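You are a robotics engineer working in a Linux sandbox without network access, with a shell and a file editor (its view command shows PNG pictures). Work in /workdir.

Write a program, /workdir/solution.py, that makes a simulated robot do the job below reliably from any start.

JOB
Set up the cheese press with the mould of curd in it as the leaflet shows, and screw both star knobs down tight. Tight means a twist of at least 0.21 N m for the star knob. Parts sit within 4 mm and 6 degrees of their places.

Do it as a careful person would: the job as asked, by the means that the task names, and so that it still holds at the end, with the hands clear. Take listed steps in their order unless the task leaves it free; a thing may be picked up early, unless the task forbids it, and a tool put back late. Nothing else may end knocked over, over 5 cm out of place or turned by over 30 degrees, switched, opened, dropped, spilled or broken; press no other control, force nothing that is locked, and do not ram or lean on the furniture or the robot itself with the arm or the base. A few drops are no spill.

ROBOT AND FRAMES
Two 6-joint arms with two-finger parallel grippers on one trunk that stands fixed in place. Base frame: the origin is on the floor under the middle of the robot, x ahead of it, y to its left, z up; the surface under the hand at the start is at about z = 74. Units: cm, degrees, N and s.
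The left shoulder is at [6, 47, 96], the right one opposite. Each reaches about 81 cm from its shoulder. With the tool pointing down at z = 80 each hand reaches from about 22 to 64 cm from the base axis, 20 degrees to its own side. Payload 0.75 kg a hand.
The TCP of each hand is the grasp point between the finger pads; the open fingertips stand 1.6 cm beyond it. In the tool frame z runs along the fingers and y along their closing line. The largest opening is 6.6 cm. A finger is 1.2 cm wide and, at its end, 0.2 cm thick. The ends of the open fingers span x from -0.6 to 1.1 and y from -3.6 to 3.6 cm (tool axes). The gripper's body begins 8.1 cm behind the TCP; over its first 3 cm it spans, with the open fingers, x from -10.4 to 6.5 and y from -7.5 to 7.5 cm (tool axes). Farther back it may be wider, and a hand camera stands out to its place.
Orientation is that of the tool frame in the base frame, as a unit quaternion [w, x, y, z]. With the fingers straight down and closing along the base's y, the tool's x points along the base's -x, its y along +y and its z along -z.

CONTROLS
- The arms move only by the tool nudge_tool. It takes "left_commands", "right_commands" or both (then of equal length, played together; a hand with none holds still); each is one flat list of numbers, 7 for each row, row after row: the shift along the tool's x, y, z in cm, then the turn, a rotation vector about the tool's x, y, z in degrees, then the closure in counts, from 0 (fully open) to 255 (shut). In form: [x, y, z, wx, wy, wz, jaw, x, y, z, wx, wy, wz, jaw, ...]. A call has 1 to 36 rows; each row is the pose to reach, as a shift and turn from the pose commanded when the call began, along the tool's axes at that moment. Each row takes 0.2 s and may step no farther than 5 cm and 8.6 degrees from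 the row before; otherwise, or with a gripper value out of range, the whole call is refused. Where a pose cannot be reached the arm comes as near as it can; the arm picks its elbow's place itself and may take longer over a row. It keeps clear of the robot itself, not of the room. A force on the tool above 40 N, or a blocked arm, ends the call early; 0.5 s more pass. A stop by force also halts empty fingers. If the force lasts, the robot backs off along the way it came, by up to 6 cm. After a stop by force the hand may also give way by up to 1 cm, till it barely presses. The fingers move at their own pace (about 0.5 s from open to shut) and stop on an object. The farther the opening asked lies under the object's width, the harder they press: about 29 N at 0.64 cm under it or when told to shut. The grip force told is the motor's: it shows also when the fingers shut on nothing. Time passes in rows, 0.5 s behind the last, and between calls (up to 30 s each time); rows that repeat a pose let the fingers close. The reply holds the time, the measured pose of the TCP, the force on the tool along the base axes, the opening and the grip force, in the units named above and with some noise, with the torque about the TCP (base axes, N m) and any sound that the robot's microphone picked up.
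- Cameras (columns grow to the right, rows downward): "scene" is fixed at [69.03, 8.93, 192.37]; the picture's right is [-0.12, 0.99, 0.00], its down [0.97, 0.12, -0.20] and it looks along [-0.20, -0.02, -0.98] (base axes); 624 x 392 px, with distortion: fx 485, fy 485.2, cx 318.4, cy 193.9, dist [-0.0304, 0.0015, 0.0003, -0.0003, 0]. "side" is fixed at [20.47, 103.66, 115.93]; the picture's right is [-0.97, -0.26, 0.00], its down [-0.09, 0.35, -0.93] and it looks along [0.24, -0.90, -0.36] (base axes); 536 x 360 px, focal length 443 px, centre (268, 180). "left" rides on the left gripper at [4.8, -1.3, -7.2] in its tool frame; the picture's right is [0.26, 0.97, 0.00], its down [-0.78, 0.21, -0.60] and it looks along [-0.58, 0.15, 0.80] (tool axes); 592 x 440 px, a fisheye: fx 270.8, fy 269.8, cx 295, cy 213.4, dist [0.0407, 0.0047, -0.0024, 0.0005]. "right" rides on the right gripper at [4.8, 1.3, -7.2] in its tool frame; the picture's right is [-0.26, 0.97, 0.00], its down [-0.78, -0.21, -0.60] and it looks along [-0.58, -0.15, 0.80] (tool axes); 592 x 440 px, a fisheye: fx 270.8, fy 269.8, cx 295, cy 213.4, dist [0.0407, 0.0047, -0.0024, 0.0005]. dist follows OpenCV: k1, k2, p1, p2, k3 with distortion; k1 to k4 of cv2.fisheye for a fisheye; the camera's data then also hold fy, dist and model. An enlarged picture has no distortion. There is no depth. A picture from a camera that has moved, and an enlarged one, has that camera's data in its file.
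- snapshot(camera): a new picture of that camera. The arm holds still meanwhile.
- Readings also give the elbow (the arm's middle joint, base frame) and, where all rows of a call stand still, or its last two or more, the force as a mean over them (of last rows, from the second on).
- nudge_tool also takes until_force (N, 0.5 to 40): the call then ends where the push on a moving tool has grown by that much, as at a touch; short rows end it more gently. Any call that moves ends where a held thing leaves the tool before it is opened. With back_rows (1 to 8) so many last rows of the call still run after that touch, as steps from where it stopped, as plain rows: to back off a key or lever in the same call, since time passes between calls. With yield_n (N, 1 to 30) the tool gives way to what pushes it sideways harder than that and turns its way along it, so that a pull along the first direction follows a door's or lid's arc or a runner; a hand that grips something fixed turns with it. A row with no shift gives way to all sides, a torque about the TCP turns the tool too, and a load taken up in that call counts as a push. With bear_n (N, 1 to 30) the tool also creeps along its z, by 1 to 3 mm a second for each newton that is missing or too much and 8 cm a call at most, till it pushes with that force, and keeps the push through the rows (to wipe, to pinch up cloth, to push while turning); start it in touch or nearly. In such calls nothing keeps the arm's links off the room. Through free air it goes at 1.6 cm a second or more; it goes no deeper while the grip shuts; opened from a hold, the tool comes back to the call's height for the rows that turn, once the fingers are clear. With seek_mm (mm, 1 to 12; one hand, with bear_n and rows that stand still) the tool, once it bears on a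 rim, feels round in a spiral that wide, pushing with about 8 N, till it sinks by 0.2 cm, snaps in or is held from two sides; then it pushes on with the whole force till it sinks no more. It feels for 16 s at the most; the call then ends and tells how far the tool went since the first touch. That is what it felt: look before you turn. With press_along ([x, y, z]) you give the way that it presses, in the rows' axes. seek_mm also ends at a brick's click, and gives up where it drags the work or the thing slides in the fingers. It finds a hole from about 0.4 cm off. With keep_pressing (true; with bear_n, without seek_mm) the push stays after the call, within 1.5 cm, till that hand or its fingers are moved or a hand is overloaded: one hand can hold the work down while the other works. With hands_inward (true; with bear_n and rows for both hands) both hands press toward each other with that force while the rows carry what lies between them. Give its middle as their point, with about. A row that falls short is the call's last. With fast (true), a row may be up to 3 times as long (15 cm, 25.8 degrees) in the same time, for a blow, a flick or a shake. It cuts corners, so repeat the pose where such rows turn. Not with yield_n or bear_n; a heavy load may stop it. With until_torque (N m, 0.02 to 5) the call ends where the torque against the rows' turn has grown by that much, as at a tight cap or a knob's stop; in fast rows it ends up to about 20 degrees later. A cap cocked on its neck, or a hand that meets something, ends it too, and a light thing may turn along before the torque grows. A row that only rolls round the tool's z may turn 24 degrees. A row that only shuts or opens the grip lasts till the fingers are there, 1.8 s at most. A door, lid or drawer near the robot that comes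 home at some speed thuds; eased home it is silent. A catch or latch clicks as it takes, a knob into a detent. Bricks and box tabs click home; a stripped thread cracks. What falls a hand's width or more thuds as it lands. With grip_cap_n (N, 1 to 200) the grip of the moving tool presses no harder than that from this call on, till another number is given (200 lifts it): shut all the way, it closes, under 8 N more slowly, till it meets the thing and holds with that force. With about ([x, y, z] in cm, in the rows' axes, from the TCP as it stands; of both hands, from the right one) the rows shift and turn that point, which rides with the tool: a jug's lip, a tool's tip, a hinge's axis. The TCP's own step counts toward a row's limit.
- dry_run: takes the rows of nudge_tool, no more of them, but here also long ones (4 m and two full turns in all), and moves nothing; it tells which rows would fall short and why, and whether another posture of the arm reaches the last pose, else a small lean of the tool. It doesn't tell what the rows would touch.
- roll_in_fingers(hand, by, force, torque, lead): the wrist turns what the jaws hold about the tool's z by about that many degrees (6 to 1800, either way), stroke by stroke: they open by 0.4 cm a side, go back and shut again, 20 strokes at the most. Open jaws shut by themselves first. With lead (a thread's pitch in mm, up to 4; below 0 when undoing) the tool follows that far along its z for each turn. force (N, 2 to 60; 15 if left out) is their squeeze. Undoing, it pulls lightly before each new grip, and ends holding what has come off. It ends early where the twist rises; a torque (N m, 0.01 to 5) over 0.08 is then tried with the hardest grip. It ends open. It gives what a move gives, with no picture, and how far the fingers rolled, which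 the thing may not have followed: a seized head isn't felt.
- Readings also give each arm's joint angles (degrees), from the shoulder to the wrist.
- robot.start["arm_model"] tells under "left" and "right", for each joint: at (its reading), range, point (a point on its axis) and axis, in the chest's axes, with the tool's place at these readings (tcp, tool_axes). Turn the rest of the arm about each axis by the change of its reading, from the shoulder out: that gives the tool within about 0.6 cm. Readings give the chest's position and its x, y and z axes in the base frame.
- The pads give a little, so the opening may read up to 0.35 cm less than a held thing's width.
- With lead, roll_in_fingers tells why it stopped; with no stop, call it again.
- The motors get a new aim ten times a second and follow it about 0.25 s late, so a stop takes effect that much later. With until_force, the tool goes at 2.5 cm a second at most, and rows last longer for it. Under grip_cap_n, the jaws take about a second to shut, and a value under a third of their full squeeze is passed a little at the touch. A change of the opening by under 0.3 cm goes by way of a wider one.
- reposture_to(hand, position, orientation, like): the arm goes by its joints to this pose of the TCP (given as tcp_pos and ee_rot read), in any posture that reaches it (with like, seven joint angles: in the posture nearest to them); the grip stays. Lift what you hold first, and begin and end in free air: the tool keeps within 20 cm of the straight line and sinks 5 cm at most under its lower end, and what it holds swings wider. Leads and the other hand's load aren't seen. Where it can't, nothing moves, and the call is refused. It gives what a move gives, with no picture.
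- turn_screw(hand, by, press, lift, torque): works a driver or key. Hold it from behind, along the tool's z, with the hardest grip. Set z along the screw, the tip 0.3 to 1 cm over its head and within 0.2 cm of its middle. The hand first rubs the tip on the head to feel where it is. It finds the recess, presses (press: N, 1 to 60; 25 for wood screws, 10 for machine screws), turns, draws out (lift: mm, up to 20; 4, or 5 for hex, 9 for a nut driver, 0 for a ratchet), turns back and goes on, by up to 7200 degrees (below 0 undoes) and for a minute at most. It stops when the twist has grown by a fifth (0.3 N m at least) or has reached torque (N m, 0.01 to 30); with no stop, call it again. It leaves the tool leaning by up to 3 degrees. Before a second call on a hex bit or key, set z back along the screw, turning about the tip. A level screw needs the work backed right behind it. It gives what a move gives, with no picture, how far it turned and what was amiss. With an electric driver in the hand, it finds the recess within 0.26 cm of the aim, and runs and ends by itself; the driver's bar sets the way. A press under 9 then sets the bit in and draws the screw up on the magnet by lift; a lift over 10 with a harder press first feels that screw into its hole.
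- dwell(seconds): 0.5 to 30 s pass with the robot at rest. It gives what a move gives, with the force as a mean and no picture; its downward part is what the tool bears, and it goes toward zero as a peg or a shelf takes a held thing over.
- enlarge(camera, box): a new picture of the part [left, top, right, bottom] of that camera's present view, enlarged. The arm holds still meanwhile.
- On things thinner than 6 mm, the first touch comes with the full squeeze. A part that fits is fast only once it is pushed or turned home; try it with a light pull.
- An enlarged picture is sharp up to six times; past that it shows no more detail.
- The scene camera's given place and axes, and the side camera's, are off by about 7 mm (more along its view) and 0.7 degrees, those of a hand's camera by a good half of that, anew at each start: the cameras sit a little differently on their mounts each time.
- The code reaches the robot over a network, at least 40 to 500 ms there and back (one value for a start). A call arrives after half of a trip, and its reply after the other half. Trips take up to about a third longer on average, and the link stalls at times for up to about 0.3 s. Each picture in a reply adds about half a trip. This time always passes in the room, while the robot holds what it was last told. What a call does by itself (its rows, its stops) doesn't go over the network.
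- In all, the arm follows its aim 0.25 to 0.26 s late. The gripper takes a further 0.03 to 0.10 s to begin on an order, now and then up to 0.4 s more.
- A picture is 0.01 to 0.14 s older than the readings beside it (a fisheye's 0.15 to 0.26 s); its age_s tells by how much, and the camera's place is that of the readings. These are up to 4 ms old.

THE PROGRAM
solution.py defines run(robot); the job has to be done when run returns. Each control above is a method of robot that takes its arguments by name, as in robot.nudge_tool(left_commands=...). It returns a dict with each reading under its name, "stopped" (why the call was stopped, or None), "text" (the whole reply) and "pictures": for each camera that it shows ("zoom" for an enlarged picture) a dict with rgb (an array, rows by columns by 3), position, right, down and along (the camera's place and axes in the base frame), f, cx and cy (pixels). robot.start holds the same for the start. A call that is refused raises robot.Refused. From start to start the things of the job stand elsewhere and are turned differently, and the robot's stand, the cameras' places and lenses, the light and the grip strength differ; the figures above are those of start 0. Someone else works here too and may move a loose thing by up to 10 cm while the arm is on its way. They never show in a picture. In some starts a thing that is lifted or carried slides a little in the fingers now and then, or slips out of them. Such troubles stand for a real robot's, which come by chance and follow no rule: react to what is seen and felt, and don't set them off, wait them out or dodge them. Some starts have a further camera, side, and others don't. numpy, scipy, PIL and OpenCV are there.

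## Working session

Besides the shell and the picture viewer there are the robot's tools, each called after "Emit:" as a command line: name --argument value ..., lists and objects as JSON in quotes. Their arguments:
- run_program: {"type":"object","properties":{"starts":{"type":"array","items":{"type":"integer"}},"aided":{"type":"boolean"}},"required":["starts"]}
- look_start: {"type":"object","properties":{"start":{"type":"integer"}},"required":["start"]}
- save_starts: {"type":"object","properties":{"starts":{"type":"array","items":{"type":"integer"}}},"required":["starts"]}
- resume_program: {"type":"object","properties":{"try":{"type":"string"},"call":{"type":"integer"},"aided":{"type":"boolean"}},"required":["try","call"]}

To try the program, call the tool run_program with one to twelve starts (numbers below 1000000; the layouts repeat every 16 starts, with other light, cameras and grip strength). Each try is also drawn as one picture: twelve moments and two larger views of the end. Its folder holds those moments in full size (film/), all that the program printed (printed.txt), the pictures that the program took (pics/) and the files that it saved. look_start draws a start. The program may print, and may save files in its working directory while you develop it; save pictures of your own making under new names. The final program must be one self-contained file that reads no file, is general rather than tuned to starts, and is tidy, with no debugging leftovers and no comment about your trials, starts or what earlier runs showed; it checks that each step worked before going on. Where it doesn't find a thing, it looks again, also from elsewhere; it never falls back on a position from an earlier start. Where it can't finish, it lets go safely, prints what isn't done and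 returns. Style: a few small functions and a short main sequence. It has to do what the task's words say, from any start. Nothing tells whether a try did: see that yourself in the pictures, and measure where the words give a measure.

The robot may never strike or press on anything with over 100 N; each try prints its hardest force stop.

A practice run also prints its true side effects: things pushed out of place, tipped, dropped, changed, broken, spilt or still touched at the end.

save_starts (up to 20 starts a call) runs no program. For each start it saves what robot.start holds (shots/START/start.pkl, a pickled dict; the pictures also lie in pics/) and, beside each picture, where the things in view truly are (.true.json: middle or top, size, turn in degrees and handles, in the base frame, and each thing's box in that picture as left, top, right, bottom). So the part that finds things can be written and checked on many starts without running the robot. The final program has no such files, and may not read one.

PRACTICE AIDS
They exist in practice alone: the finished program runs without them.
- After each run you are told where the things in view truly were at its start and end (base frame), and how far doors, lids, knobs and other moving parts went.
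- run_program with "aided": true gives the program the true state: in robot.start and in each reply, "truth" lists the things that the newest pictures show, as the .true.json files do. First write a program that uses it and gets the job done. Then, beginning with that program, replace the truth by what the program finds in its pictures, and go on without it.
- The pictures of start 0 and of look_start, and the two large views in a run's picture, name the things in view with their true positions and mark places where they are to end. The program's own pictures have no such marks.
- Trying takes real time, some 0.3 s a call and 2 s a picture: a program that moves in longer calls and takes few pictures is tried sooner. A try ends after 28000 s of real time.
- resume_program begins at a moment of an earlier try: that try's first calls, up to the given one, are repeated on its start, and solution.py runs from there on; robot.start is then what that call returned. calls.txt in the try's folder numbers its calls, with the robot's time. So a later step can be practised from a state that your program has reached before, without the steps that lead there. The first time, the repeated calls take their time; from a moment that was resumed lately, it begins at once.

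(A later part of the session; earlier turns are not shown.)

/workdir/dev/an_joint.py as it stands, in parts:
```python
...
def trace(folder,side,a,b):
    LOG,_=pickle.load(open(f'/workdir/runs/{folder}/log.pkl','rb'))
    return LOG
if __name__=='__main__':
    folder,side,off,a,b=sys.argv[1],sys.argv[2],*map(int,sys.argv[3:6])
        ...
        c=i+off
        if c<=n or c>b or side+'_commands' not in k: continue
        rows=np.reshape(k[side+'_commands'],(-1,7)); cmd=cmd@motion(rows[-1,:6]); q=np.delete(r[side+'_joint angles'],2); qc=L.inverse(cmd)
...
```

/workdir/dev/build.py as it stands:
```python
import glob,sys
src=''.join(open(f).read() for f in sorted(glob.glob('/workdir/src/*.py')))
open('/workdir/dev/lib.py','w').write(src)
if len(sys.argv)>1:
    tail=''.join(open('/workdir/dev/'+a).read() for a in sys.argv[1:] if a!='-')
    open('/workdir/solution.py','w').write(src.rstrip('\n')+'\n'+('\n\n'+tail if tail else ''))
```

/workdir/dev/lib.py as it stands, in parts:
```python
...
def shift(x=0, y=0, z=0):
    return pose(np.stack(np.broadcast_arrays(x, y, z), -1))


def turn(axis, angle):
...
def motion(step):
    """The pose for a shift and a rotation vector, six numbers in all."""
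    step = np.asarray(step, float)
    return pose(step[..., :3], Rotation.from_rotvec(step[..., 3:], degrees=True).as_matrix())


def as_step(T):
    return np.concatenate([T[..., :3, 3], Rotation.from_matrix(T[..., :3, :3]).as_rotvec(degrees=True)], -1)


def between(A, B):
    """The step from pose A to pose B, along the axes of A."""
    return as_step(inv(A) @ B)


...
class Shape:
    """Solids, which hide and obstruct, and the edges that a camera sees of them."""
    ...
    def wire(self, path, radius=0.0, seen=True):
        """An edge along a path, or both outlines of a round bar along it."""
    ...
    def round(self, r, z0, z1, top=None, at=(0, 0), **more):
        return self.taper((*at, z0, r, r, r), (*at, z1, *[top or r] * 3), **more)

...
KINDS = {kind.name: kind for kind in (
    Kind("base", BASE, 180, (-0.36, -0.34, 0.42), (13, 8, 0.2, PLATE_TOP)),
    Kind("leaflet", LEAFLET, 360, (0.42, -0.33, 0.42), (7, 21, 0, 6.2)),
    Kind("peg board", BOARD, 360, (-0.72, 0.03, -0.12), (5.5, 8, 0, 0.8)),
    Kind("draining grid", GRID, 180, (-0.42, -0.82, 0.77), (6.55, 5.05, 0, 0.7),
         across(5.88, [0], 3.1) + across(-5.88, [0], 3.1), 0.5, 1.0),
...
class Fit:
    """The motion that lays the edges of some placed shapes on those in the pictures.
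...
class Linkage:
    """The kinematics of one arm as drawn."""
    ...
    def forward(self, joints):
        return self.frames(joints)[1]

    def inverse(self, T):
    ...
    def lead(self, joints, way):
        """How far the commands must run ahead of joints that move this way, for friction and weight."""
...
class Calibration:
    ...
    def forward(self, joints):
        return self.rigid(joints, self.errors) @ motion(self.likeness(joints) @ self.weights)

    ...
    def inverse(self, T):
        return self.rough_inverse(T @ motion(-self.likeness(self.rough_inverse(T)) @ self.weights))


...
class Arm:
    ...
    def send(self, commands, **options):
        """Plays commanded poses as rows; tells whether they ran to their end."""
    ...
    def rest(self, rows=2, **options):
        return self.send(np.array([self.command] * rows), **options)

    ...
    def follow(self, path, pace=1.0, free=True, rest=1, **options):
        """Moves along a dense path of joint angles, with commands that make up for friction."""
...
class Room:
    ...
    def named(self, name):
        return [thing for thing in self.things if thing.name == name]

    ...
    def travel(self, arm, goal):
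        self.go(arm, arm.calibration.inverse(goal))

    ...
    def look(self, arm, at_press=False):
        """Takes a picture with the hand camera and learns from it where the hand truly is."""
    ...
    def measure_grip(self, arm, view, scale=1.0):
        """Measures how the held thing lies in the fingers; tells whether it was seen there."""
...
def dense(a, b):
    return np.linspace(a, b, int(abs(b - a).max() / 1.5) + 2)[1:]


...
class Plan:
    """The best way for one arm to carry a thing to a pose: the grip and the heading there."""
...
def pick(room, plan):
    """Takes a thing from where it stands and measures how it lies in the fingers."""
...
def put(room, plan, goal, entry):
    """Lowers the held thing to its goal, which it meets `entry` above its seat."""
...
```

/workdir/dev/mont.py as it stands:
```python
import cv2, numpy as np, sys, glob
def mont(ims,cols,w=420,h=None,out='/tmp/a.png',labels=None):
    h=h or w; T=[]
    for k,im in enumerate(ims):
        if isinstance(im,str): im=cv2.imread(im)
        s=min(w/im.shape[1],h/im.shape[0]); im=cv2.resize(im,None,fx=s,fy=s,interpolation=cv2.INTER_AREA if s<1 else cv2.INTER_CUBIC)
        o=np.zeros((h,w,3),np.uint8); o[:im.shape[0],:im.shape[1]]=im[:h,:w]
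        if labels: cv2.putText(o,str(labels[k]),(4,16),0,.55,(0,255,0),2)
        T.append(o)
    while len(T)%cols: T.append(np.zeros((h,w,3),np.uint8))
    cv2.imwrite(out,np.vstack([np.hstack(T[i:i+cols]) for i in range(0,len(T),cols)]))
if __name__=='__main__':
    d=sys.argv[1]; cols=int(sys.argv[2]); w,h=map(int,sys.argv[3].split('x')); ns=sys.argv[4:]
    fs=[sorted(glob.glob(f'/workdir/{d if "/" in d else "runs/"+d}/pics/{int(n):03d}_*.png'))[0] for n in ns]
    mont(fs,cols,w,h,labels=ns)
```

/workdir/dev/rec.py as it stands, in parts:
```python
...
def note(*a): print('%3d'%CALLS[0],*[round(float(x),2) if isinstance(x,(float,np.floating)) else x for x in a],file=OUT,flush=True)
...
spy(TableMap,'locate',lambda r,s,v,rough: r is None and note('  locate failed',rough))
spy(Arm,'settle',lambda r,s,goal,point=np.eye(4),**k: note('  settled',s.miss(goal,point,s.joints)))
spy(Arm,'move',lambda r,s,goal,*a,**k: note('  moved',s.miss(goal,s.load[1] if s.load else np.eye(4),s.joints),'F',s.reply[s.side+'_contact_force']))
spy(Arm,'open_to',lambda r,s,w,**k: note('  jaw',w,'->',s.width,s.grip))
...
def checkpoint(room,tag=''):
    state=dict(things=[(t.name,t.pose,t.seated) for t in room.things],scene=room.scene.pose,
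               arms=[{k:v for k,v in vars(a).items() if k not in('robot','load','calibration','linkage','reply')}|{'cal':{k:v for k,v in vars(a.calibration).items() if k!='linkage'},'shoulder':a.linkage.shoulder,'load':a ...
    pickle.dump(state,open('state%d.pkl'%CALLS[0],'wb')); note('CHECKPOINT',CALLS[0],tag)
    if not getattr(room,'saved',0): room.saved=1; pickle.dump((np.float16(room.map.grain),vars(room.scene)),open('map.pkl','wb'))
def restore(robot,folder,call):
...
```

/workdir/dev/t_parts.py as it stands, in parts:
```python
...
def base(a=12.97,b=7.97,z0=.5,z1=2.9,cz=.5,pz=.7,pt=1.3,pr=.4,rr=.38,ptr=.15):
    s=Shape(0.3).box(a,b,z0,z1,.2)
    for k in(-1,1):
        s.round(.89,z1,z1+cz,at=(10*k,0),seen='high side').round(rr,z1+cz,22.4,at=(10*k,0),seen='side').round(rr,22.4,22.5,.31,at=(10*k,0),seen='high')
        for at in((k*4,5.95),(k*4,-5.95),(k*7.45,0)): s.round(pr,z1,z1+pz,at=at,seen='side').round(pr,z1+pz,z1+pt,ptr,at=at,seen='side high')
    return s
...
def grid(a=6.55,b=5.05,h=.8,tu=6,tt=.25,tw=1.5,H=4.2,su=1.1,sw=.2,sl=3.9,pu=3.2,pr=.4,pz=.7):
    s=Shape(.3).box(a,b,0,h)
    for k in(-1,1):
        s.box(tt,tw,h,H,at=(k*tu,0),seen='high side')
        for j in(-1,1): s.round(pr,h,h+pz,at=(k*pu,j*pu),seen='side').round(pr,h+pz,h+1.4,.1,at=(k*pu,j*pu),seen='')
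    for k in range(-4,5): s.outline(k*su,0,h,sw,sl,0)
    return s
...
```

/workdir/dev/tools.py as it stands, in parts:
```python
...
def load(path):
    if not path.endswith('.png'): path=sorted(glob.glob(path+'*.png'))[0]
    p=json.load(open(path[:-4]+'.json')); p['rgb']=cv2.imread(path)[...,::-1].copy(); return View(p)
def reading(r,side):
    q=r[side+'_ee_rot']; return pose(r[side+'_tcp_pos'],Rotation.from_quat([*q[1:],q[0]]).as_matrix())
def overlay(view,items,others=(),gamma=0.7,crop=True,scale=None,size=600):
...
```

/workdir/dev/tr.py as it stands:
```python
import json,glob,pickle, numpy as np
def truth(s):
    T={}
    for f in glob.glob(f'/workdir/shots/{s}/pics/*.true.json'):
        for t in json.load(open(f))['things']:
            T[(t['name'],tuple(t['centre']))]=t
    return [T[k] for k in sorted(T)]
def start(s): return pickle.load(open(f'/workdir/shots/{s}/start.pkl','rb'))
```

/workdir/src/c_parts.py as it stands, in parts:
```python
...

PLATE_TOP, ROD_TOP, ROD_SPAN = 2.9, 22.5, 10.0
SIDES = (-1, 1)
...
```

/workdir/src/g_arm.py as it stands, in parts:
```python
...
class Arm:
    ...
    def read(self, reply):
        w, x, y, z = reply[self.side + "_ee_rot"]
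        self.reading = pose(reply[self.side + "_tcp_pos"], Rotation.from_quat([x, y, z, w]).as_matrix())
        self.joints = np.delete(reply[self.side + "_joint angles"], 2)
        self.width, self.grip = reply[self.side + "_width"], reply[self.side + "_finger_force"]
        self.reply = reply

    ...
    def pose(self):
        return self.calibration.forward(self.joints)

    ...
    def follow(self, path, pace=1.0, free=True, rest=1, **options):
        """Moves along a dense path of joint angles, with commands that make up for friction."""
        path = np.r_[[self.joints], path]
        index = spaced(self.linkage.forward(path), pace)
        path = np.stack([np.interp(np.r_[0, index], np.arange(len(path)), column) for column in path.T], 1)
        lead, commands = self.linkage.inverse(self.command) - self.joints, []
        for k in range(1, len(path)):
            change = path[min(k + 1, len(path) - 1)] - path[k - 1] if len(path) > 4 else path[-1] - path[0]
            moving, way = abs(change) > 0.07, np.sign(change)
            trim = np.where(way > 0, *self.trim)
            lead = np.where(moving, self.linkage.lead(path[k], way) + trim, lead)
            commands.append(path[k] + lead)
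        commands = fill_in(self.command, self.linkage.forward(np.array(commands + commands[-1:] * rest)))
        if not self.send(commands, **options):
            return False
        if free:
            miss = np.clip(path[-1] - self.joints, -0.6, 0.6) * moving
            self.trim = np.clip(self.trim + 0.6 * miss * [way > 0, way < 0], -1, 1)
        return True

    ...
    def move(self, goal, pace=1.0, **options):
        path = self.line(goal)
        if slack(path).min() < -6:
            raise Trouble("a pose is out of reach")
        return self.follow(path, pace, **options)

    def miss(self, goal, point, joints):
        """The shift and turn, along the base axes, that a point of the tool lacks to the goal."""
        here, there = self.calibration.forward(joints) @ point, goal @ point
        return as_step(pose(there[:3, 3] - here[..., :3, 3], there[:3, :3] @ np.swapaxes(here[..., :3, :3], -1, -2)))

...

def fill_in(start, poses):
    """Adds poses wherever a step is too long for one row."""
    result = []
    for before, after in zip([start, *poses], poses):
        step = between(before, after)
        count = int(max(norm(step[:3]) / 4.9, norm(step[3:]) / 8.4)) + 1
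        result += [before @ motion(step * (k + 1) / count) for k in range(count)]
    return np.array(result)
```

```bash
cd /workdir; cat > dev/an_tau.py <<'E'
from tools import *
def series(folder,side,off,first=None):
    LOG,_=pickle.load(open(f'/workdir/runs/{folder}/log.pkl','rb'))
    L=Linkage([6,47 if side=='left' else -47,96]); out=[]
    cmd=pickle.load(open(first,'rb'))['arms'][side=='right']['command']
    for i,(name,k,r) in enumerate(LOG):
        if side+'_commands' not in k: continue
        rows=np.reshape(k[side+'_commands'],(-1,7)); cmd=cmd@motion(rows[-1,:6]); T=reading(r,side); q=L.inverse(T); qc=L.inverse(cmd)
        Ts=L.forward(q+np.eye(6)*.01); J=np.c_[(Ts[:,:3,3]-T[:3,3])/100,Rotation.from_matrix(Ts[:,:3,:3]@T[:3,:3].T).as_rotvec()]/np.radians(.01)
        out.append((i+off,q,qc,J@np.r_[r[side+'_contact_force'],r[side+'_moment']],L.lead(q,0),L.lead(q,1)-L.lead(q,0)))
    return out
if __name__=='__main__':
    S=series('012_start0','left',59,'/workdir/runs/011_start0/state59.pkl')
    for c,q,qc,tau,g,f in S:
        if 166<=c<=182 or 204<=c<=219: print(c,'q',np.round(q[[1,2,4]],2),'lead-g',np.round((qc-q-g)[[0,1,2,4]],2),'tau',np.round(tau[[0,1,2,4]],2),'f',np.round(f[[1,2,4]],2))
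    import matplotlib; matplotlib.use('Agg'); import matplotlib.pyplot as P
    fig,ax=P.subplots(2,3,figsize=(12,7))
    for j in range(6):
        a=ax.flat[j]; a.scatter([(s[2]-s[1]-s[4])[j] for s in S],[s[3][j] for s in S],c=[s[1][2] for s in S],s=12); a.grid()
    P.tight_layout(); P.savefig('/tmp/a.png',dpi=80)
E
python3 dev/an_tau.py | sed 's/  */ /g'
```

```text
168 q [48.13 40.52 84.17] lead-g [-0.08 -1.29 0.23 -0.3 ] tau [ 0.42 -1.05 -2.8 -2.56] f [1.4 0.53 0.22]
169 q [47.88 41.46 83.53] lead-g [-0.02 -1.04 -0.29 0.07] tau [ 0.5 -0.62 -2.56 -2.48] f [1.39 0.53 0.22]
170 q [47.89 41.5 83.5 ] lead-g [ 0.04 -1.05 -0.17 -0.02] tau [ 0.09 0.58 -1.54 -2.04] f [1.39 0.53 0.22]
171 q [47.78 41.99 83.19] lead-g [-0.24 -0.94 -0.65 0.3 ] tau [ 0.29 0.01 -1.96 -2.16] f [1.39 0.53 0.22]
172 q [47.77 41.95 83.31] lead-g [-0.3 -0.94 -1. 0.47] tau [-0.16 1.17 -0.08 -0.84] f [1.39 0.53 0.22]
173 q [47.88 41.18 83.97] lead-g [-0.35 -1.04 -0.34 -0.15] tau [0.09 2.16 1.66 0.58] f [1.39 0.53 0.22]
174 q [47.92 41.01 84.02] lead-g [-0.3 -1.08 -0.17 -0.19] tau [0.01 2.6 2.06 0.78] f [1.39 0.53 0.22]
177 q [48.42 40.54 83.96] lead-g [-0.27 1.04 -0.08 -0.15] tau [ 0.04 -0.39 -0.36 -0.13] f [1.4 0.53 0.22]
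178 q [48.42 40.86 84.27] lead-g [-0.28 1.04 -0.28 0.3 ] tau [-0.23 0.17 0.48 0.4 ] f [1.4 0.52 0.22]
179 q [48.36 41.07 83.47] lead-g [ 0.11 1.1 -0.67 0.59] tau [ 0.1 -0.61 -1. -0.71] f [1.4 0.53 0.22]
180 q [48.51 40.9 84.33] lead-g [ 0.15 0.95 -0.79 0.41] tau [0.08 1.84 2.64 1.87] f [1.4 0.52 0.22]
181 q [48.52 40.82 84.47] lead-g [ 0.06 -1.36 -0.76 -0.01] tau [-0.11 2.25 1.07 -0.08] f [1.4 0.52 0.22]
182 q [48.84 46.87 77.33] lead-g [-0.05 1.55 0.19 -0.56] tau [ 0.46 -2.73 -1.2 0.29] f [1.4 0.52 0.22]
204 q [42.08 36.13 96.87] lead-g [-0.01 1.11 -0.72 -0.15] tau [0.46 1.79 2.75 2.28] f [1.33 0.52 0.22]
206 q [41.56 41.12 92.98] lead-g [ 0.11 -1.61 0.22 -0.24] tau [-1.18 -0.47 -2.53 -2.56] f [1.33 0.53 0.22]
207 q [41.36 39.61 93.21] lead-g [ 0.14 -1.54 0.53 -0.55] tau [-0.28 2.66 2.13 0.79] f [1.33 0.53 0.22]
208 q [41.94 40.61 93.28] lead-g [ 0.12 1.05 -0.22 0.41] tau [-0.05 -0.71 -0.9 -0.52] f [1.34 0.53 0.22]
209 q [42.08 39.38 93.6 ] lead-g [ 0.08 -2.1 0.99 -0.89] tau [-0.48 1.18 -0.31 -1.08] f [1.34 0.53 0.22]
210 q [41.79 39.47 94.07] lead-g [ 0.01 -1.82 0.25 0.07] tau [-0.21 1.28 -0.64 -1.61] f [1.33 0.53 0.22]
211 q [42.25 39.51 93.58] lead-g [ 0.02 0.7 0.55 -0.58] tau [0.42 0.81 1.02 0.77] f [1.34 0.53 0.22]
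212 q [42.32 39.43 93.63] lead-g [ 0.06 0.63 0.62 -0.63] tau [0.67 0.1 0.74 0.88] f [1.34 0.53 0.22]
214 q [42.3 39.43 94.31] lead-g [-0.04 0.65 -0.56 0.17] tau [0.39 1.81 2.62 1.92] f [1.34 0.53 0.22]
215 q [42.07 39.27 94.52] lead-g [ 0.16 0.87 -0.52 0.03] tau [-0.27 1.7 2.33 1.65] f [1.34 0.53 0.22]
216 q [42.16 39.17 94.32] lead-g [ 0.18 0.78 0.21 -0.42] tau [0.14 1.3 1.34 0.81] f [1.34 0.53 0.22]
217 q [42.31 38.97 94.32] lead-g [ 0.1 0.64 0.52 -0.43] tau [-0.26 -0.01 -0.41 -0.39] f [1.34 0.53 0.22]
218 q [42.19 40.28 93.86] lead-g [ 0.09 0.75 -0.73 0.63] tau [ 0.21 -0.36 -1.4 -1.35] f [1.34 0.53 0.22]
219 q [40.71 56.19 78.11] lead-g [ 0.18 1.48 0.47 -0.94] tau [-0.73 -6.43 -3.12 0.49] f [1.33 0.53 0.22]Traceback (most recent call last):
  File "/workdir/dev/an_tau.py", line 16, in <module>
    import matplotlib; matplotlib.use('Agg'); import matplotlib.pyplot as P
    ^^^^^^^^^^^^^^^^^
ModuleNotFoundError: No module named 'matplotlib'
```

View /tmp/a.png

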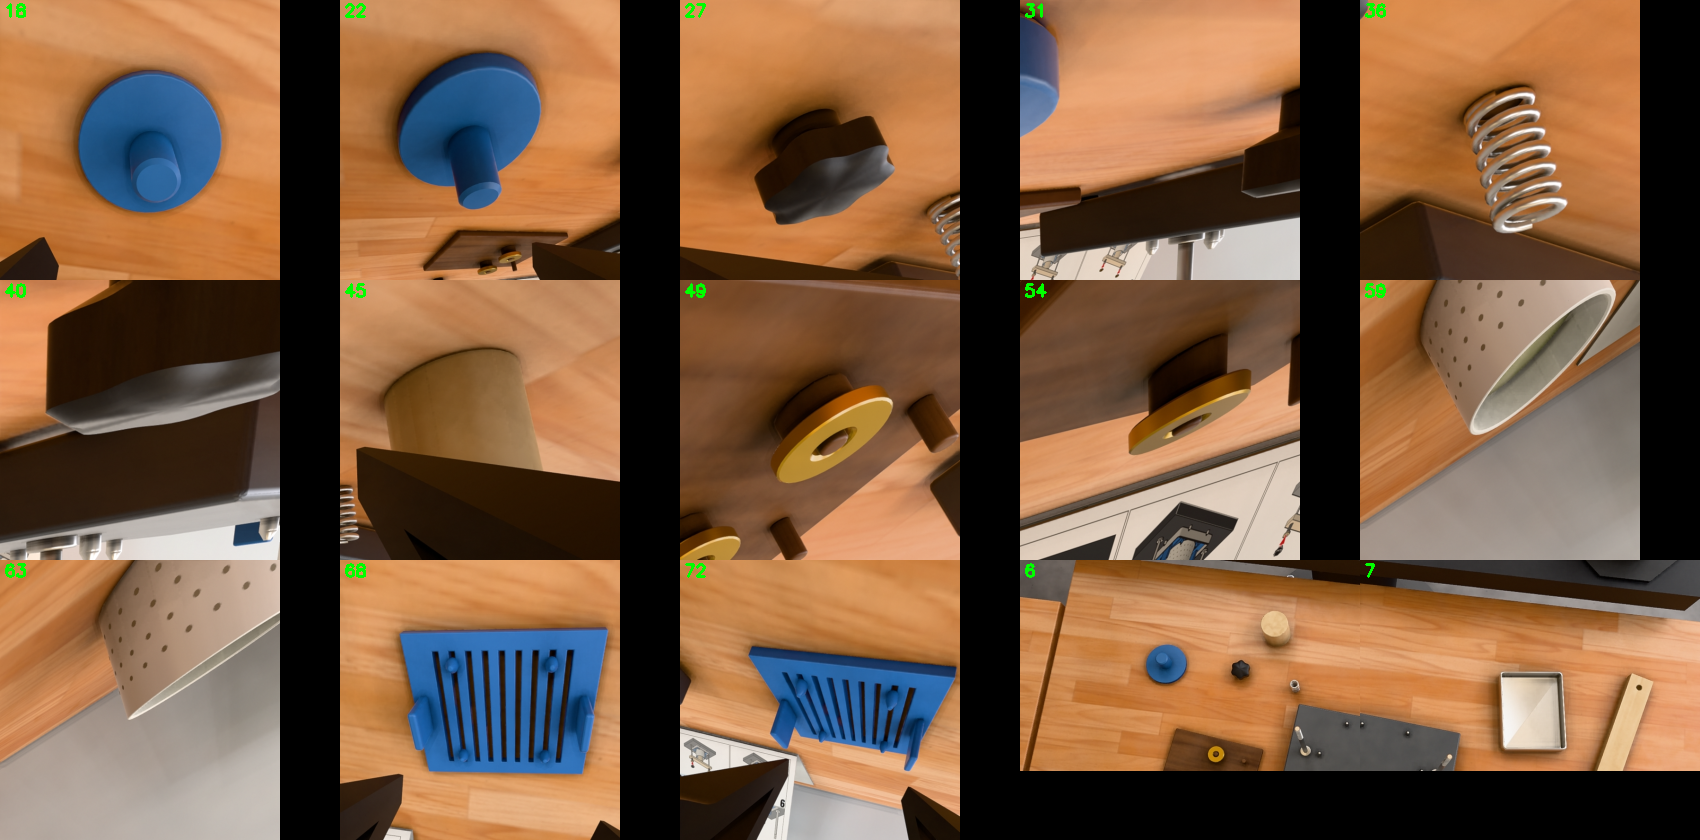

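```bash
cd /workdir; head -3 runs/012_start0/calls.txt; tail -2 runs/012_start0/calls.txt; cat > dev/x_b.py <<'E'
def main(robot):
    room=restore(robot,'012_start0',225); a=room.arms[0]; L=a.linkage
    for elbow in (38,65):
        q=a.joints.copy(); q[1]=40-(elbow-38)*.8; q[2]=elbow; q[4]=90-(elbow-38)*.4; a.follow(dense(a.joints,q)); a.rest(3)
        for j,step in ((4,.2),(2,.25),(1,.5)):
            q0=L.inverse(a.command); r0=L.inverse(a.reading); k=0
            for d in [1]*6+[-1]*12+[1]*6:
                k+=d; c=q0.copy(); c[j]+=k*step; a.send(np.array([L.forward(c)]*2))
                note('ramp',elbow,j,k*step,(L.inverse(a.reading)-r0)[[1,2,4]],(a.joints-r0)[[1,2,4]])
E
python3 dev/build.py rec.py x_b.py
```

```text
1 0.8 s reposture_to
2 2.0 s nudge_tool
3 6.2 s nudge_tool
224 324.8 s nudge_tool
225 324.8 s snapshot
```

Emit:
resume_program --try "012_start0" --call 225

```text
start 0: the program ran to its end; ended at 468 s after 148 calls; force stops 0; side effects: none; picture: runs/013_start0/film.png
truly, at the start (base frame, cm): press base middle [51.7, 9.1, 85.2], turned -95.0 degrees; whey pan middle [39.0, 34.9, 75.2], turned 7.0 degrees; draining grid middle [59.7, 36.3, 76.1], turned -81.0 degrees; cheese mould middle [73.1, -33.5, 77.6], turned -21.0 degrees; follower middle [37.7, -28.2, 76.0], turned -100.0 degrees; pressing block middle [29.5, -9.1, 76.8], turned -40.0 degrees; cross bar middle [42.2, 50.5, 75.0], turned -16.0 degrees; spring middle [39.3, -4.4, 75.6], turned -119.0 degrees; brass washer middle [58.1, -16.8, 76.0], turned -97.0 degrees; spring middle [66.0, 11.5, 75.6], turned -151.0 degrees; brass washer middle [53.1, -16.2, 76.0], turned -97.0 degrees; star knob middle [67.9, -21.1, 75.1], turned 33.0 degrees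; star knob middle [37.5, -14.4, 75.1], turned 32.0 degrees; peg board middle [55.6, -17.0, 75.2], turned 173.0 degrees
truly, at the end (base frame, cm): press base middle [51.7, 9.1, 85.2], turned -95.0 degrees; whey pan middle [51.8, 9.0, 78.3], turned -95.0 degrees; draining grid middle [51.8, 9.0, 79.6], turned -95.0 degrees; cheese mould middle [51.7, 9.1, 81.9], turned 35.0 degrees; follower middle [51.7, 9.1, 85.3], turned -14.0 degrees; pressing block middle [51.7, 9.0, 86.9], turned -1.0 degrees; cross bar middle [51.8, 9.0, 90.8], turned 85.0 degrees; spring middle [39.3, -4.4, 75.6], turned -119.0 degrees; brass washer middle [58.1, -16.8, 76.0], turned -97.0 degrees; spring middle [66.0, 11.5, 75.6], turned -151.0 degrees; brass washer middle [53.1, -16.2, 76.0], turned -97.0 degrees; star knob middle [67.9, -21.1, 75.1], turned 33.0 degrees; star knob middle [37.5, -14.4, 75.1], turned 32.0 degrees; gingerbread roof middle [37.2, -80.0, 75.4], turned -90.0 degrees; gingerbread ridge middle [46.7, -80.0, 77.1], turned -90.0 degrees; gingerbread wall middle [51.1, -80.0, 78.3], turned -90.0 degrees
```

```bash
cd /workdir; python3 - <<'E'
import re,glob
f=sorted(glob.glob('runs/*/log.txt'))[-1]; R={}
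for l in open(f):
    if 'ramp' in l:
        v=[float(x) for x in re.findall(r'-?\d+\.?\d*',l)]; R.setdefault((v[1],v[2]),[]).append(v[3:7])
for k,v in R.items():
    print(k)
    for i,n in enumerate(('cmd','q2','q4','q6')): print('  ',n,' '.join('%.1f'%r[i] for r in v))
E
```

```text
(38.0, 4.0)
   cmd 0.2 0.4 0.6 0.8 1.0 1.2 1.0 0.8 0.6 0.4 0.2 0.0 -0.2 -0.4 -0.6 -0.8 -1.0 -1.2 -1.0 -0.8 -0.6 -0.4 -0.2 0.0
   q2 -0.2 -0.3 -0.4 -0.6 -0.7 -0.8 -0.7 -0.7 -0.8 -0.8 -0.8 -0.9 -0.9 -0.9 -1.0 -1.1 -0.9 -1.1 -1.1 -1.4 -1.3 -1.4 -1.3 -1.3
   q4 0.3 0.9 0.9 1.3 1.6 1.8 1.6 1.4 1.6 1.4 0.9 1.2 1.8 1.7 2.1 2.1 1.7 2.5 2.5 2.4 2.3 2.2 2.0 2.0
   q6 -0.2 -0.6 -0.6 -0.4 -0.6 -0.3 -0.3 -0.1 -0.4 -0.3 -0.5 -0.8 -1.6 -1.6 -2.2 -2.2 -2.2 -3.0 -3.0 -2.4 -2.3 -2.3 -1.6 -1.6
(38.0, 2.0)
   cmd 0.2 0.5 0.8 1.0 1.2 1.5 1.2 1.0 0.8 0.5 0.2 0.0 -0.2 -0.5 -0.8 -1.0 -1.2 -1.5 -1.2 -1.0 -0.8 -0.5 -0.2 0.0
   q2 -0.0 -0.1 0.0 -0.3 -0.3 -0.3 -0.3 -0.1 -0.2 -0.2 -0.3 -0.3 -0.3 -0.4 -0.4 -0.3 -0.3 -0.3 -0.3 -0.4 -0.4 -0.3 -0.3 -0.4
   q4 0.3 0.4 0.1 0.8 1.2 1.6 1.6 0.7 0.8 0.5 0.5 -0.0 -0.1 -0.1 -0.2 -1.1 -1.4 -1.5 -1.1 -1.3 -0.4 -0.2 -0.8 -0.2
   q6 0.1 0.1 0.6 -0.0 0.0 -0.0 0.0 0.7 0.5 0.4 0.3 0.1 0.1 0.3 -0.3 0.3 0.5 0.1 -0.2 0.4 -0.2 -0.3 0.5 -0.0
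(38.0, 1.0)
   cmd 0.5 1.0 1.5 2.0 2.5 3.0 2.5 2.0 1.5 1.0 0.5 0.0 -0.5 -1.0 -1.5 -2.0 -2.5 -3.0 -2.5 -2.0 -1.5 -1.0 -0.5 0.0
   q2 0.1 0.1 0.0 0.6 0.5 1.8 1.5 1.6 1.5 1.6 1.6 1.6 1.0 -0.0 -0.4 -0.7 -1.9 -1.9 -2.0 -2.0 -2.1 -2.0 -1.4 -1.3
   q4 -0.2 0.0 0.2 0.1 1.1 -0.0 0.5 0.3 0.2 -0.1 -0.3 -1.3 -1.0 -0.2 0.2 -0.5 0.7 0.3 0.6 0.5 0.5 0.2 -0.3 -0.2
   q6 0.3 -0.1 -0.2 0.1 -0.8 0.4 -0.1 0.1 0.4 0.3 0.4 1.1 0.7 0.1 0.0 0.5 -0.5 0.3 -0.3 0.0 0.1 0.2 0.6 0.4
(65.0, 4.0)
   cmd 0.2 0.4 0.6 0.8 1.0 1.2 1.0 0.8 0.6 0.4 0.2 0.0 -0.2 -0.4 -0.6 -0.8 -1.0 -1.2 -1.0 -0.8 -0.6 -0.4 -0.2 0.0
   q2 -0.0 -0.1 -0.4 -0.4 -0.5 -0.5 -0.5 -0.5 -0.5 -0.4 -0.7 -0.6 -0.6 -0.6 -0.6 -0.7 -0.6 -0.6 -0.7 -0.7 -0.7 -0.7 -0.7 -0.7
   q4 0.0 0.5 0.8 0.8 1.0 1.0 0.9 0.9 0.9 0.7 1.1 1.0 0.8 0.9 0.9 1.0 0.8 0.8 0.8 0.8 0.8 0.8 0.8 0.8
   q6 0.0 -0.3 -0.3 -0.1 -0.3 0.4 0.5 -0.4 -0.3 -0.2 -0.6 -0.5 -0.7 -0.9 -1.6 -1.6 -1.5 -1.5 -1.6 -1.9 -1.7 -1.8 -1.1 -1.1
(65.0, 2.0)
   cmd 0.2 0.5 0.8 1.0 1.2 1.5 1.2 1.0 0.8 0.5 0.2 0.0 -0.2 -0.5 -0.8 -1.0 -1.2 -1.5 -1.2 -1.0 -0.8 -0.5 -0.2 0.0
   q2 -0.1 -0.1 -0.0 -0.1 -0.1 -0.1 -0.2 -0.1 -0.1 -0.2 -0.2 -0.2 -0.1 -0.2 -0.2 -0.3 -0.2 -0.2 -0.3 -0.3 -0.3 -0.3 -0.4 -0.4
   q4 0.2 0.3 0.4 0.6 1.0 1.2 1.3 1.2 1.2 0.9 0.8 0.4 -0.1 -0.2 -0.7 -0.6 -0.8 -1.1 -1.0 -1.1 -1.0 -0.5 -0.4 0.1
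   q6 0.3 0.3 0.3 0.3 0.2 0.3 0.1 0.3 0.3 0.4 0.3 0.4 0.6 0.5 0.5 0.2 0.3 0.5 0.1 0.1 0.2 0.1 0.1 0.0
(65.0, 1.0)
   cmd 0.5 1.0 1.5 2.0 2.5 3.0 2.5 2.0 1.5 1.0 0.5 0.0 -0.5 -1.0 -1.5 -2.0 -2.5 -3.0 -2.5 -2.0 -1.5 -1.0 -0.5 0.0
   q2 0.0 0.1 0.3 0.9 1.4 2.0 2.0 2.0 2.1 2.0 1.6 1.2 0.7 0.2 -0.3 -0.8 -1.4 -2.0 -2.0 -2.0 -2.0 -2.0 -1.6 -1.0
   q4 -0.1 -0.2 0.0 -0.1 0.0 -0.1 -0.1 -0.1 -0.3 -0.3 -0.2 -0.2 -0.3 -0.0 -0.3 -0.2 -0.1 -0.2 -0.0 0.1 0.1 0.0 0.2 0.0
   q6 0.0 0.2 -0.0 0.2 0.1 0.3 0.4 0.4 0.5 0.1 0.2 0.2 0.3 0.1 0.4 0.3 0.2 0.3 -0.1 -0.1 -0.0 0.1 -0.0 0.1
```

```bash
cd /workdir; python3 - <<'E'
p='/workdir/src/g_arm.py'; s=open(p).read()
old=s[s.index("    def miss(self"):s.index("def fill_in")]
new='''    def miss(self, goal, point=np.eye(4)):
        """The shift and turn, along the base axes, that a point of the tool lacks to the goal."""
        here, there = self.pose @ point, goal @ point
        return as_step(pose(there[:3, 3] - here[:3, 3], there[:3, :3] @ here[:3, :3].T))

    def settle(self, goal, point=np.eye(4), level=0.07, height=0.25):
        """Takes out what friction has left of the way to a pose."""
        for _ in range(7):
            miss = self.miss(goal, point)
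            if abs(miss[2]) > height or norm(miss[3:]) > 2:
                self.move(goal, 0.5, free=False)
            elif norm(miss[:2]) > level:
                self.send(np.array([shift(*0.9 * miss[:2]) @ self.command] * 2))
            else:
                return


'''
s=s.replace(old,new).replace("self.trim + 0.6 * miss","self.trim + 0.3 * miss"); open(p,'w').write(s)
p='/workdir/src/c_parts.py'; s=open(p).read()
s=s.replace("PLATE_TOP, ROD_TOP, ROD_SPAN = 2.9,","PLATE_TOP, ROD_TOP, ROD_SPAN = 2.95,"); open(p,'w').write(s)
E
sed -i 's/s.miss(goal,point,s.joints)/s.miss(goal,point)/; s/else np.eye(4),s.joints)/else np.eye(4))/' dev/rec.py
cat >> dev/rec.py <<'E'
def tell(name):
    note('TRUTH',[(t['centre'],t['yaw'],t['tilt']) for t in LOG[-1][2].get('truth',[]) if name in t['name']])
E
cat > dev/x_a.py <<'E'
SEATS=[('spring',17.75,4.75),('washer',20.95,1.55),('star knob',22.5,0)]
def main(robot):
    room=restore(robot,'012_start0',225)
    for (n,z,entry),k in zip(SEATS,(0,0,0)):
        goal=room.base.pose@shift(-10,0,z)
        p=min((Plan(a,t,goal,entry+2.5,room.things,32*(n=='star knob')) for a in room.arms[1:] for t in room.named(n)),key=lambda p:p.cost); t=p.thing
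        note('PLAN',n,p.arm.side,p.lean,p.cost,as_step(p.grip)[:3])
        rel=inv(room.base.pose)@p.goal
        pick(room,p); tell(n); checkpoint(room,'picked')
        if n=='star knob': break
        put(room,p,lambda:room.base.pose@rel,entry); note('RESULT',between(room.base.pose@rel,t.pose)); tell(n); checkpoint(room,'put')
    arm=p.arm
    aim=lambda h,a=32: shift(z=h)@room.base.pose@rel@turn('z',a)@inv(arm.load[1])
    room.travel(arm,aim(2.5)); room.measure_grip(arm,room.look(arm,True))
    arm.move(aim(.6),.4); arm.settle(aim(.6),arm.load[1],height=.3); room.measure_grip(arm,room.look(arm,True),.5); tell(n); arm.settle(aim(.6),arm.load[1],height=.3)
    note('REL',rel.tolist()); checkpoint(room,'over rod')
    arm.move(aim(-.8),.2,free=False); room.measure_grip(arm,room.look(arm,True)); tell(n); checkpoint(room,'on rod')
    arm.follow(arm.calibration.inverse(aim(-.9,np.linspace(32,-32,33))),.6,free=False); note('turned',arm.miss(aim(-.9,-32),arm.load[1]),arm.reply['right_moment'],arm.reply['right_contact_force'])
    room.measure_grip(arm,room.look(arm,True)); tell(n); checkpoint(room,'turned')
E
python3 dev/build.py rec.py x_a.py; cat > dev/show.sh <<'E'
#!/bin/bash
# show.sh [run folder] [extra grep -v patterns]
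d=${1:-$(ls -d /workdir/runs/* | tail -1)}; shift
grep -v -e 'calib miss' -e 'fit base' "$@" $d/log.txt | sed 's/  */ /g; s/ sd \[.*//; s/\[ /[/g; s/ \]/]/g' | cut -c1-170
E
chmod +x dev/show.sh
```

```text
(no output)
```

Emit:
resume_program --try "012_start0" --call 225 --aided true

```text
start 0: the program ran to its end; ended at 375 s after 44 calls; force stops 0; side effects: none; picture: runs/014_start0/film.png
truly, at the start (base frame, cm): press base middle [51.7, 9.1, 85.2], turned -95.0 degrees; whey pan middle [39.0, 34.9, 75.2], turned 7.0 degrees; draining grid middle [59.7, 36.3, 76.1], turned -81.0 degrees; cheese mould middle [73.1, -33.5, 77.6], turned -21.0 degrees; follower middle [37.7, -28.2, 76.0], turned -100.0 degrees; pressing block middle [29.5, -9.1, 76.8], turned -40.0 degrees; cross bar middle [42.2, 50.5, 75.0], turned -16.0 degrees; spring middle [39.3, -4.4, 75.6], turned -119.0 degrees; brass washer middle [58.1, -16.8, 76.0], turned -97.0 degrees; spring middle [66.0, 11.5, 75.6], turned -151.0 degrees; brass washer middle [53.1, -16.2, 76.0], turned -97.0 degrees; star knob middle [67.9, -21.1, 75.1], turned 33.0 degrees; star knob middle [37.5, -14.4, 75.1], turned 32.0 degrees; peg board middle [55.6, -17.0, 75.2], turned 173.0 degrees
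truly, at the end (base frame, cm): press base middle [51.7, 9.1, 85.2], turned -95.0 degrees; whey pan middle [51.8, 9.0, 78.3], turned -95.0 degrees; draining grid middle [51.8, 9.0, 79.6], turned -95.0 degrees; cheese mould middle [51.7, 9.1, 81.9], turned 35.0 degrees; follower middle [51.7, 9.1, 85.3], turned -14.0 degrees; pressing block middle [51.7, 9.0, 86.9], turned -1.0 degrees; cross bar middle [51.8, 9.0, 90.8], turned 85.0 degrees; spring middle [50.9, -0.9, 93.4], turned -154.0 degrees; brass washer middle [58.1, -16.8, 76.0], turned -97.0 degrees; spring middle [66.0, 11.5, 75.6], turned -151.0 degrees; brass washer middle [53.1, -16.2, 76.0], turned -97.0 degrees; star knob middle [67.9, -21.1, 75.1], turned 33.0 degrees; star knob middle [37.5, -14.4, 75.1], turned 32.0 degrees; peg board middle [55.6, -17.0, 75.2], turned 173.0 degrees; leaflet middle [83.3, 7.4, 87.3], turned -90.0 degrees; folded green t-shirt middle [46.2, 95.5, 77.1], turned -89.0 degrees
try: main(robot)
         ~~~~^^^^^^^
  File "solution.py", line 1341, in main
    pick(room,p); tell(n); checkpoint(room,'picked')
    ~~~~^^^^^^^^
  File "solution.py", line 1236, in pick
    raise Trouble(f"the {thing.name} is not where it was")
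<run_path>.Trouble: the washer is not where it was
```

```bash
cd /workdir; dev/show.sh
```

```text
225 PLAN spring right -35 18.98 [0.19 -0.72 2.65]
227 jaw 3.2 -> 3.23 0.0
231 fit spring match 0.93 n 42 moved [0.07 -0.03 -0.03 0. 0. 0.]
232 moved [-0.21 0.08 -0.19 0.08 0.27 0.1] F [-3.9, -4.2, 1.8]
234 settled [-0.12 -0.04 -0. -0.09 0.5 0.28]
235 moved [0.1 -0. -0.05 -0.2 0.25 -0.19] F [-2.9, -2.6, 3.0]
240 settled [-0.06 -0.02 0.13 -0.24 0.42 -0.34]
241 jaw 0 -> 1.49 28.4
242 moved [0. 0.14 0.04 0.37 0.12 -0.38] F [-0.1, -0.3, -3.2]
245 fit spring match 0.94 n 47 moved [-0.21 -0.06 0.4 0.19 -2.71 0.62]
245 TRUTH [([39.5, -4.5, 81.9], -118.0, 1), ([66.0, 11.5, 75.6], -151.0, 0)]
245 CHECKPOINT 245 picked
249 fit spring match 0.87 n 48 moved [-0.32 -0.09 0.41 -0.62 0.15 -0.77]
250 moved [-0.08 -0.02 -0.02 0.03 0.08 0.19] F [2.1, 2.2, 2.8]
251 settled [-0.04 0.03 0.29 0.24 -0.1 0.15]
254 fit spring match 0.87 n 42 moved [-0.12 -0.01 0.14 0.29 -0.75 0.19]
255 moved [-0.06 -0. 0.09 0.29 -0.09 0.19] F [9.4, 8.1, 1.4]
255 settled [-0.06 -0. 0.09 0.29 -0.09 0.19]
256 moved [-0.07 -0.03 -0.01 -0.17 0.15 0.15] F [2.0, 1.0, 2.9]
259 fit spring match 0.88 n 28 moved [-0.03 -0.02 0.17 -0.2 0.47 0.16]
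260 jaw 3.2 -> 3.21 0.0
261 moved [-0.14 0.06 0.35 0.25 -0.02 0.17] F [-5.5, -6.0, -1.9]
264 fit spring match 0.72 n 32 moved [-0.01 -0.13 -0.46 0.2 -0.09 -0.]
264 RESULT [-0.04 -0.02 -1. 0.95 -0.08 -0.42]
264 TRUTH [([50.9, -0.9, 93.4], -154.0, 0), ([66.0, 11.5, 75.6], -151.0, 0)]
264 CHECKPOINT 264 put
264 PLAN washer right -30 16.37 [-0.43 -0.74 1.03]
265 jaw 4.4 -> 4.41 0.0
269 fit washer match 0.0 n 0 moved [0. 0. 0. 0. 0. 0.]
269 Traceback (most recent call last):
 File "solution.py", line 1328, in run
 try: main(robot)
 ~~~~^^^^^^^
 File "solution.py", line 1341, in main
 pick(room,p); tell(n); checkpoint(room,'picked')
 ~~~~^^^^^^^^
 File "solution.py", line 1236, in pick
 raise Trouble(f"the {thing.name} is not where it was")
<run_path>.Trouble: the washer is not where it was

269 cpu 4.47
```

```bash
cd /workdir; grep survey runs/011_start0/log.txt; cat > dev/fits.py <<'E'
"""fits.py RUN name [first last]: overlays of the logged fits"""
from tools import *
def overlays(folder,name,lo=0,hi=9999,size=330,both=True):
    LOG,FITS=pickle.load(open(f'/workdir/runs/{folder}/log.pkl','rb')); ims=[];labs=[]
    pics=sorted(glob.glob(f'/workdir/runs/{folder}/pics/*.png')); num=lambda f:int(f.split('/')[-1].split('_')[0])
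    for c,n,T0,T1,vs in FITS:
        if n==name and lo<=c<=hi:
            f=[p for p in pics if num(p)<=c][-1]; v=load(f); v.pose=vs[0]
            ims.append(overlay(v,[(KINDS[n].shape,T0,(0,255,0))]*both+[(KINDS[n].shape,T1)],size=size)); labs.append(c)
    return ims,labs
if __name__=='__main__':
    ims,labs=overlays(sys.argv[1],sys.argv[2],*map(int,sys.argv[3:5])); mont(ims,min(len(ims),5),330,330,labels=labs)
E
ls runs/014_start0/pics | head -50 | tr '\n' ' '
```

```text
 13 survey base(52.2,10.3,74.0,85) leaf(74.1,9.5,74.0,0) boar(56.0,-15.9,74.0,173) grid(60.3,37.4,74.0,98) foll(38.0,-26.9,74.0,0) pan(39.6,35.9,74.0,6) bar(42.9,51.7,74.0,164) moul(73.3,-32.4,74.0,0) bloc(30.0,-7.8,74.0,0) knob(68.2,-19.9,74.0,3) knob(68.2,-19.9,74.0,4) wash(53.5,-15.1,75.8,0) wash(53.5,-15.0,75.8,0) spri(39.7,-3.2,74.0,0)
262_left.json 262_left.png 267_right.json 267_right.png 268_zoom.json 268_zoom.png 282_right.json 282_right.png 283_zoom.json 283_zoom.png 286_right.json 286_right.png 287_zoom.json 287_zoom.png 291_right.json 291_right.png 292_zoom.json 292_zoom.png 297_right.json 297_right.png 298_zoom.json 298_zoom.png 302_right.json 302_right.png 303_zoom.json 303_zoom.png 307_right.json 307_right.png 308_zoom.json 308_zoom.png 
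```

```bash
cd /workdir; python3 - <<'E'
p='/workdir/dev/fits.py'; s=open(p).read()
s=s.replace('''    pics=sorted(glob.glob(f'/workdir/runs/{folder}/pics/*.png')); num=lambda f:int(f.split('/')[-1].split('_')[0])
''','''    P=picmap(folder,LOG)
''').replace("f=[p for p in pics if num(p)<=c][-1]","f=P[max(k for k in P if k<=c)]").replace("def overlays",'''def picmap(folder,LOG):
    num=lambda f:int(f.split('/')[-1].split('_')[0])
    pics=sorted(glob.glob(f'/workdir/runs/{folder}/pics/*.png'),key=num)
    last=int(open(f'/workdir/runs/{folder}/log.txt').read().splitlines()[-1].split()[0]); off=last-len(LOG)+1
    calls=[i+off for i,(n,k,r) in enumerate(LOG) if n in('snapshot','enlarge')]
    return dict(zip(calls[::-1],pics[::-1]))
def overlays''')
open(p,'w').write(s)
E
python3 dev/fits.py 014_start0 spring
```

```text
(no output)
```

View /tmp/a.png

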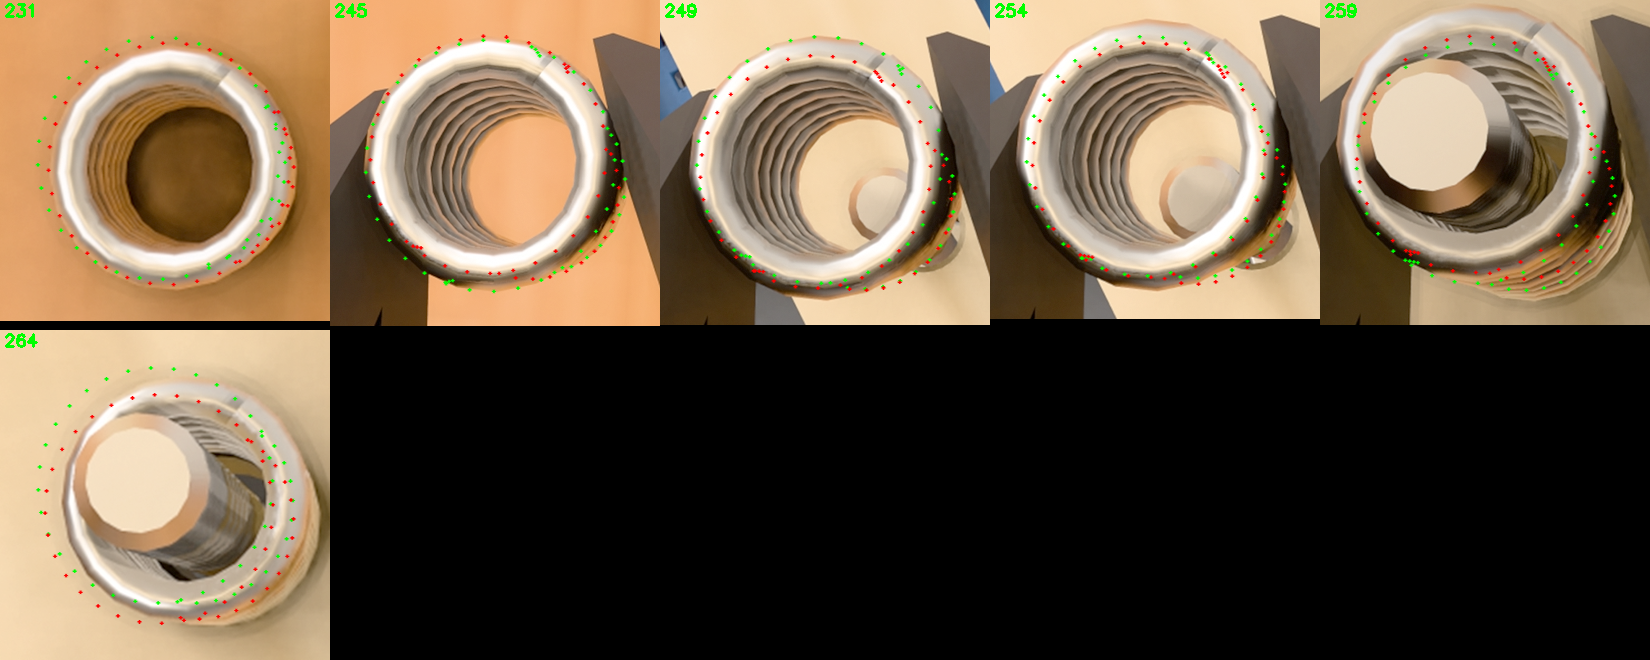

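```bash
cd /workdir; cat > dev/t_spring.py <<'E'
from fits import *
def spring(detail,side=0.78,rr=0.7,w=0.1):
    s=Shape(0.15,detail=detail).round(side,0.15,3.05,wall=0.16,seen="side")
    a=np.radians(np.arange(0,361,10))
    for z in (0.2,3.0): s.wire(np.c_[rr*np.cos(a),rr*np.sin(a),0*a+z],w)
    return s
folder='014_start0'
LOG,FITS=pickle.load(open(f'/workdir/runs/{folder}/log.pkl','rb')); P=picmap(folder,LOG)
F=[f for f in FITS if f[1]=='spring']; rel=inv(F[1][4][0])@F[1][2]
ims=[]
for detail in (0.02,0.04):
    S=spring(detail)
    for i,(c,n,T0,T1,vs) in enumerate(F[:5]):
        v=load(P[c]); v.pose=vs[0]
        if i>1:
            full=lambda c:load(P[c-1]).told; z=lambda c:load(P[c]).told
            cam=lambda c,vp:vp@inv(z(c))@full(c)
            T0=cam(c,vs[0])@inv(cam(F[1][0],F[1][4][0]))@F[1][2]
        f=Fit([(S,T0)],[.4,.4,.05,0,0,0] if i==0 else [.15,.15,.3,1,1,0],T0@shift(z=2.2),[v])
        print(detail,c,round(f.match,2),round(f.chance,2),f.count,between(T0@shift(z=2.2),f.pose@shift(z=2.2)))
        ims.append(overlay(v,[(S,f.pose)],size=300))
mont(ims,5,300,300)
E
python3 dev/t_spring.py
```

```text
0.02 231 0.56 0.33 97 [ 0.106 -0.118  0.009  0.     0.     0.   ]
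0.02 245 0.7 0.35 95 [-0.032  0.032 -0.386 -0.756 -0.954  0.   ]
0.02 249 0.68 0.38 94 [-0.019  0.041 -0.269 -1.034 -1.08   0.   ]
0.02 254 0.72 0.38 90 [-0.039  0.06  -0.287  1.601  0.529 -0.   ]
0.02 259 0.6 0.34 94 [-0.097  0.19  -0.382 -0.287 -0.907  0.   ]
0.04 231 0.62 0.28 94 [ 0.077 -0.122 -0.035  0.     0.     0.   ]
0.04 245 0.77 0.27 95 [-0.058  0.054 -0.411 -0.843 -1.201 -0.   ]
0.04 249 0.69 0.3 96 [ 0.019  0.053 -0.088 -0.712 -1.18   0.   ]
0.04 254 0.76 0.3 95 [-0.089  0.071 -0.52  -1.09  -1.482 -0.   ]
0.04 259 0.71 0.33 95 [-0.12   0.193 -0.618  0.813 -1.129  0.   ]
```

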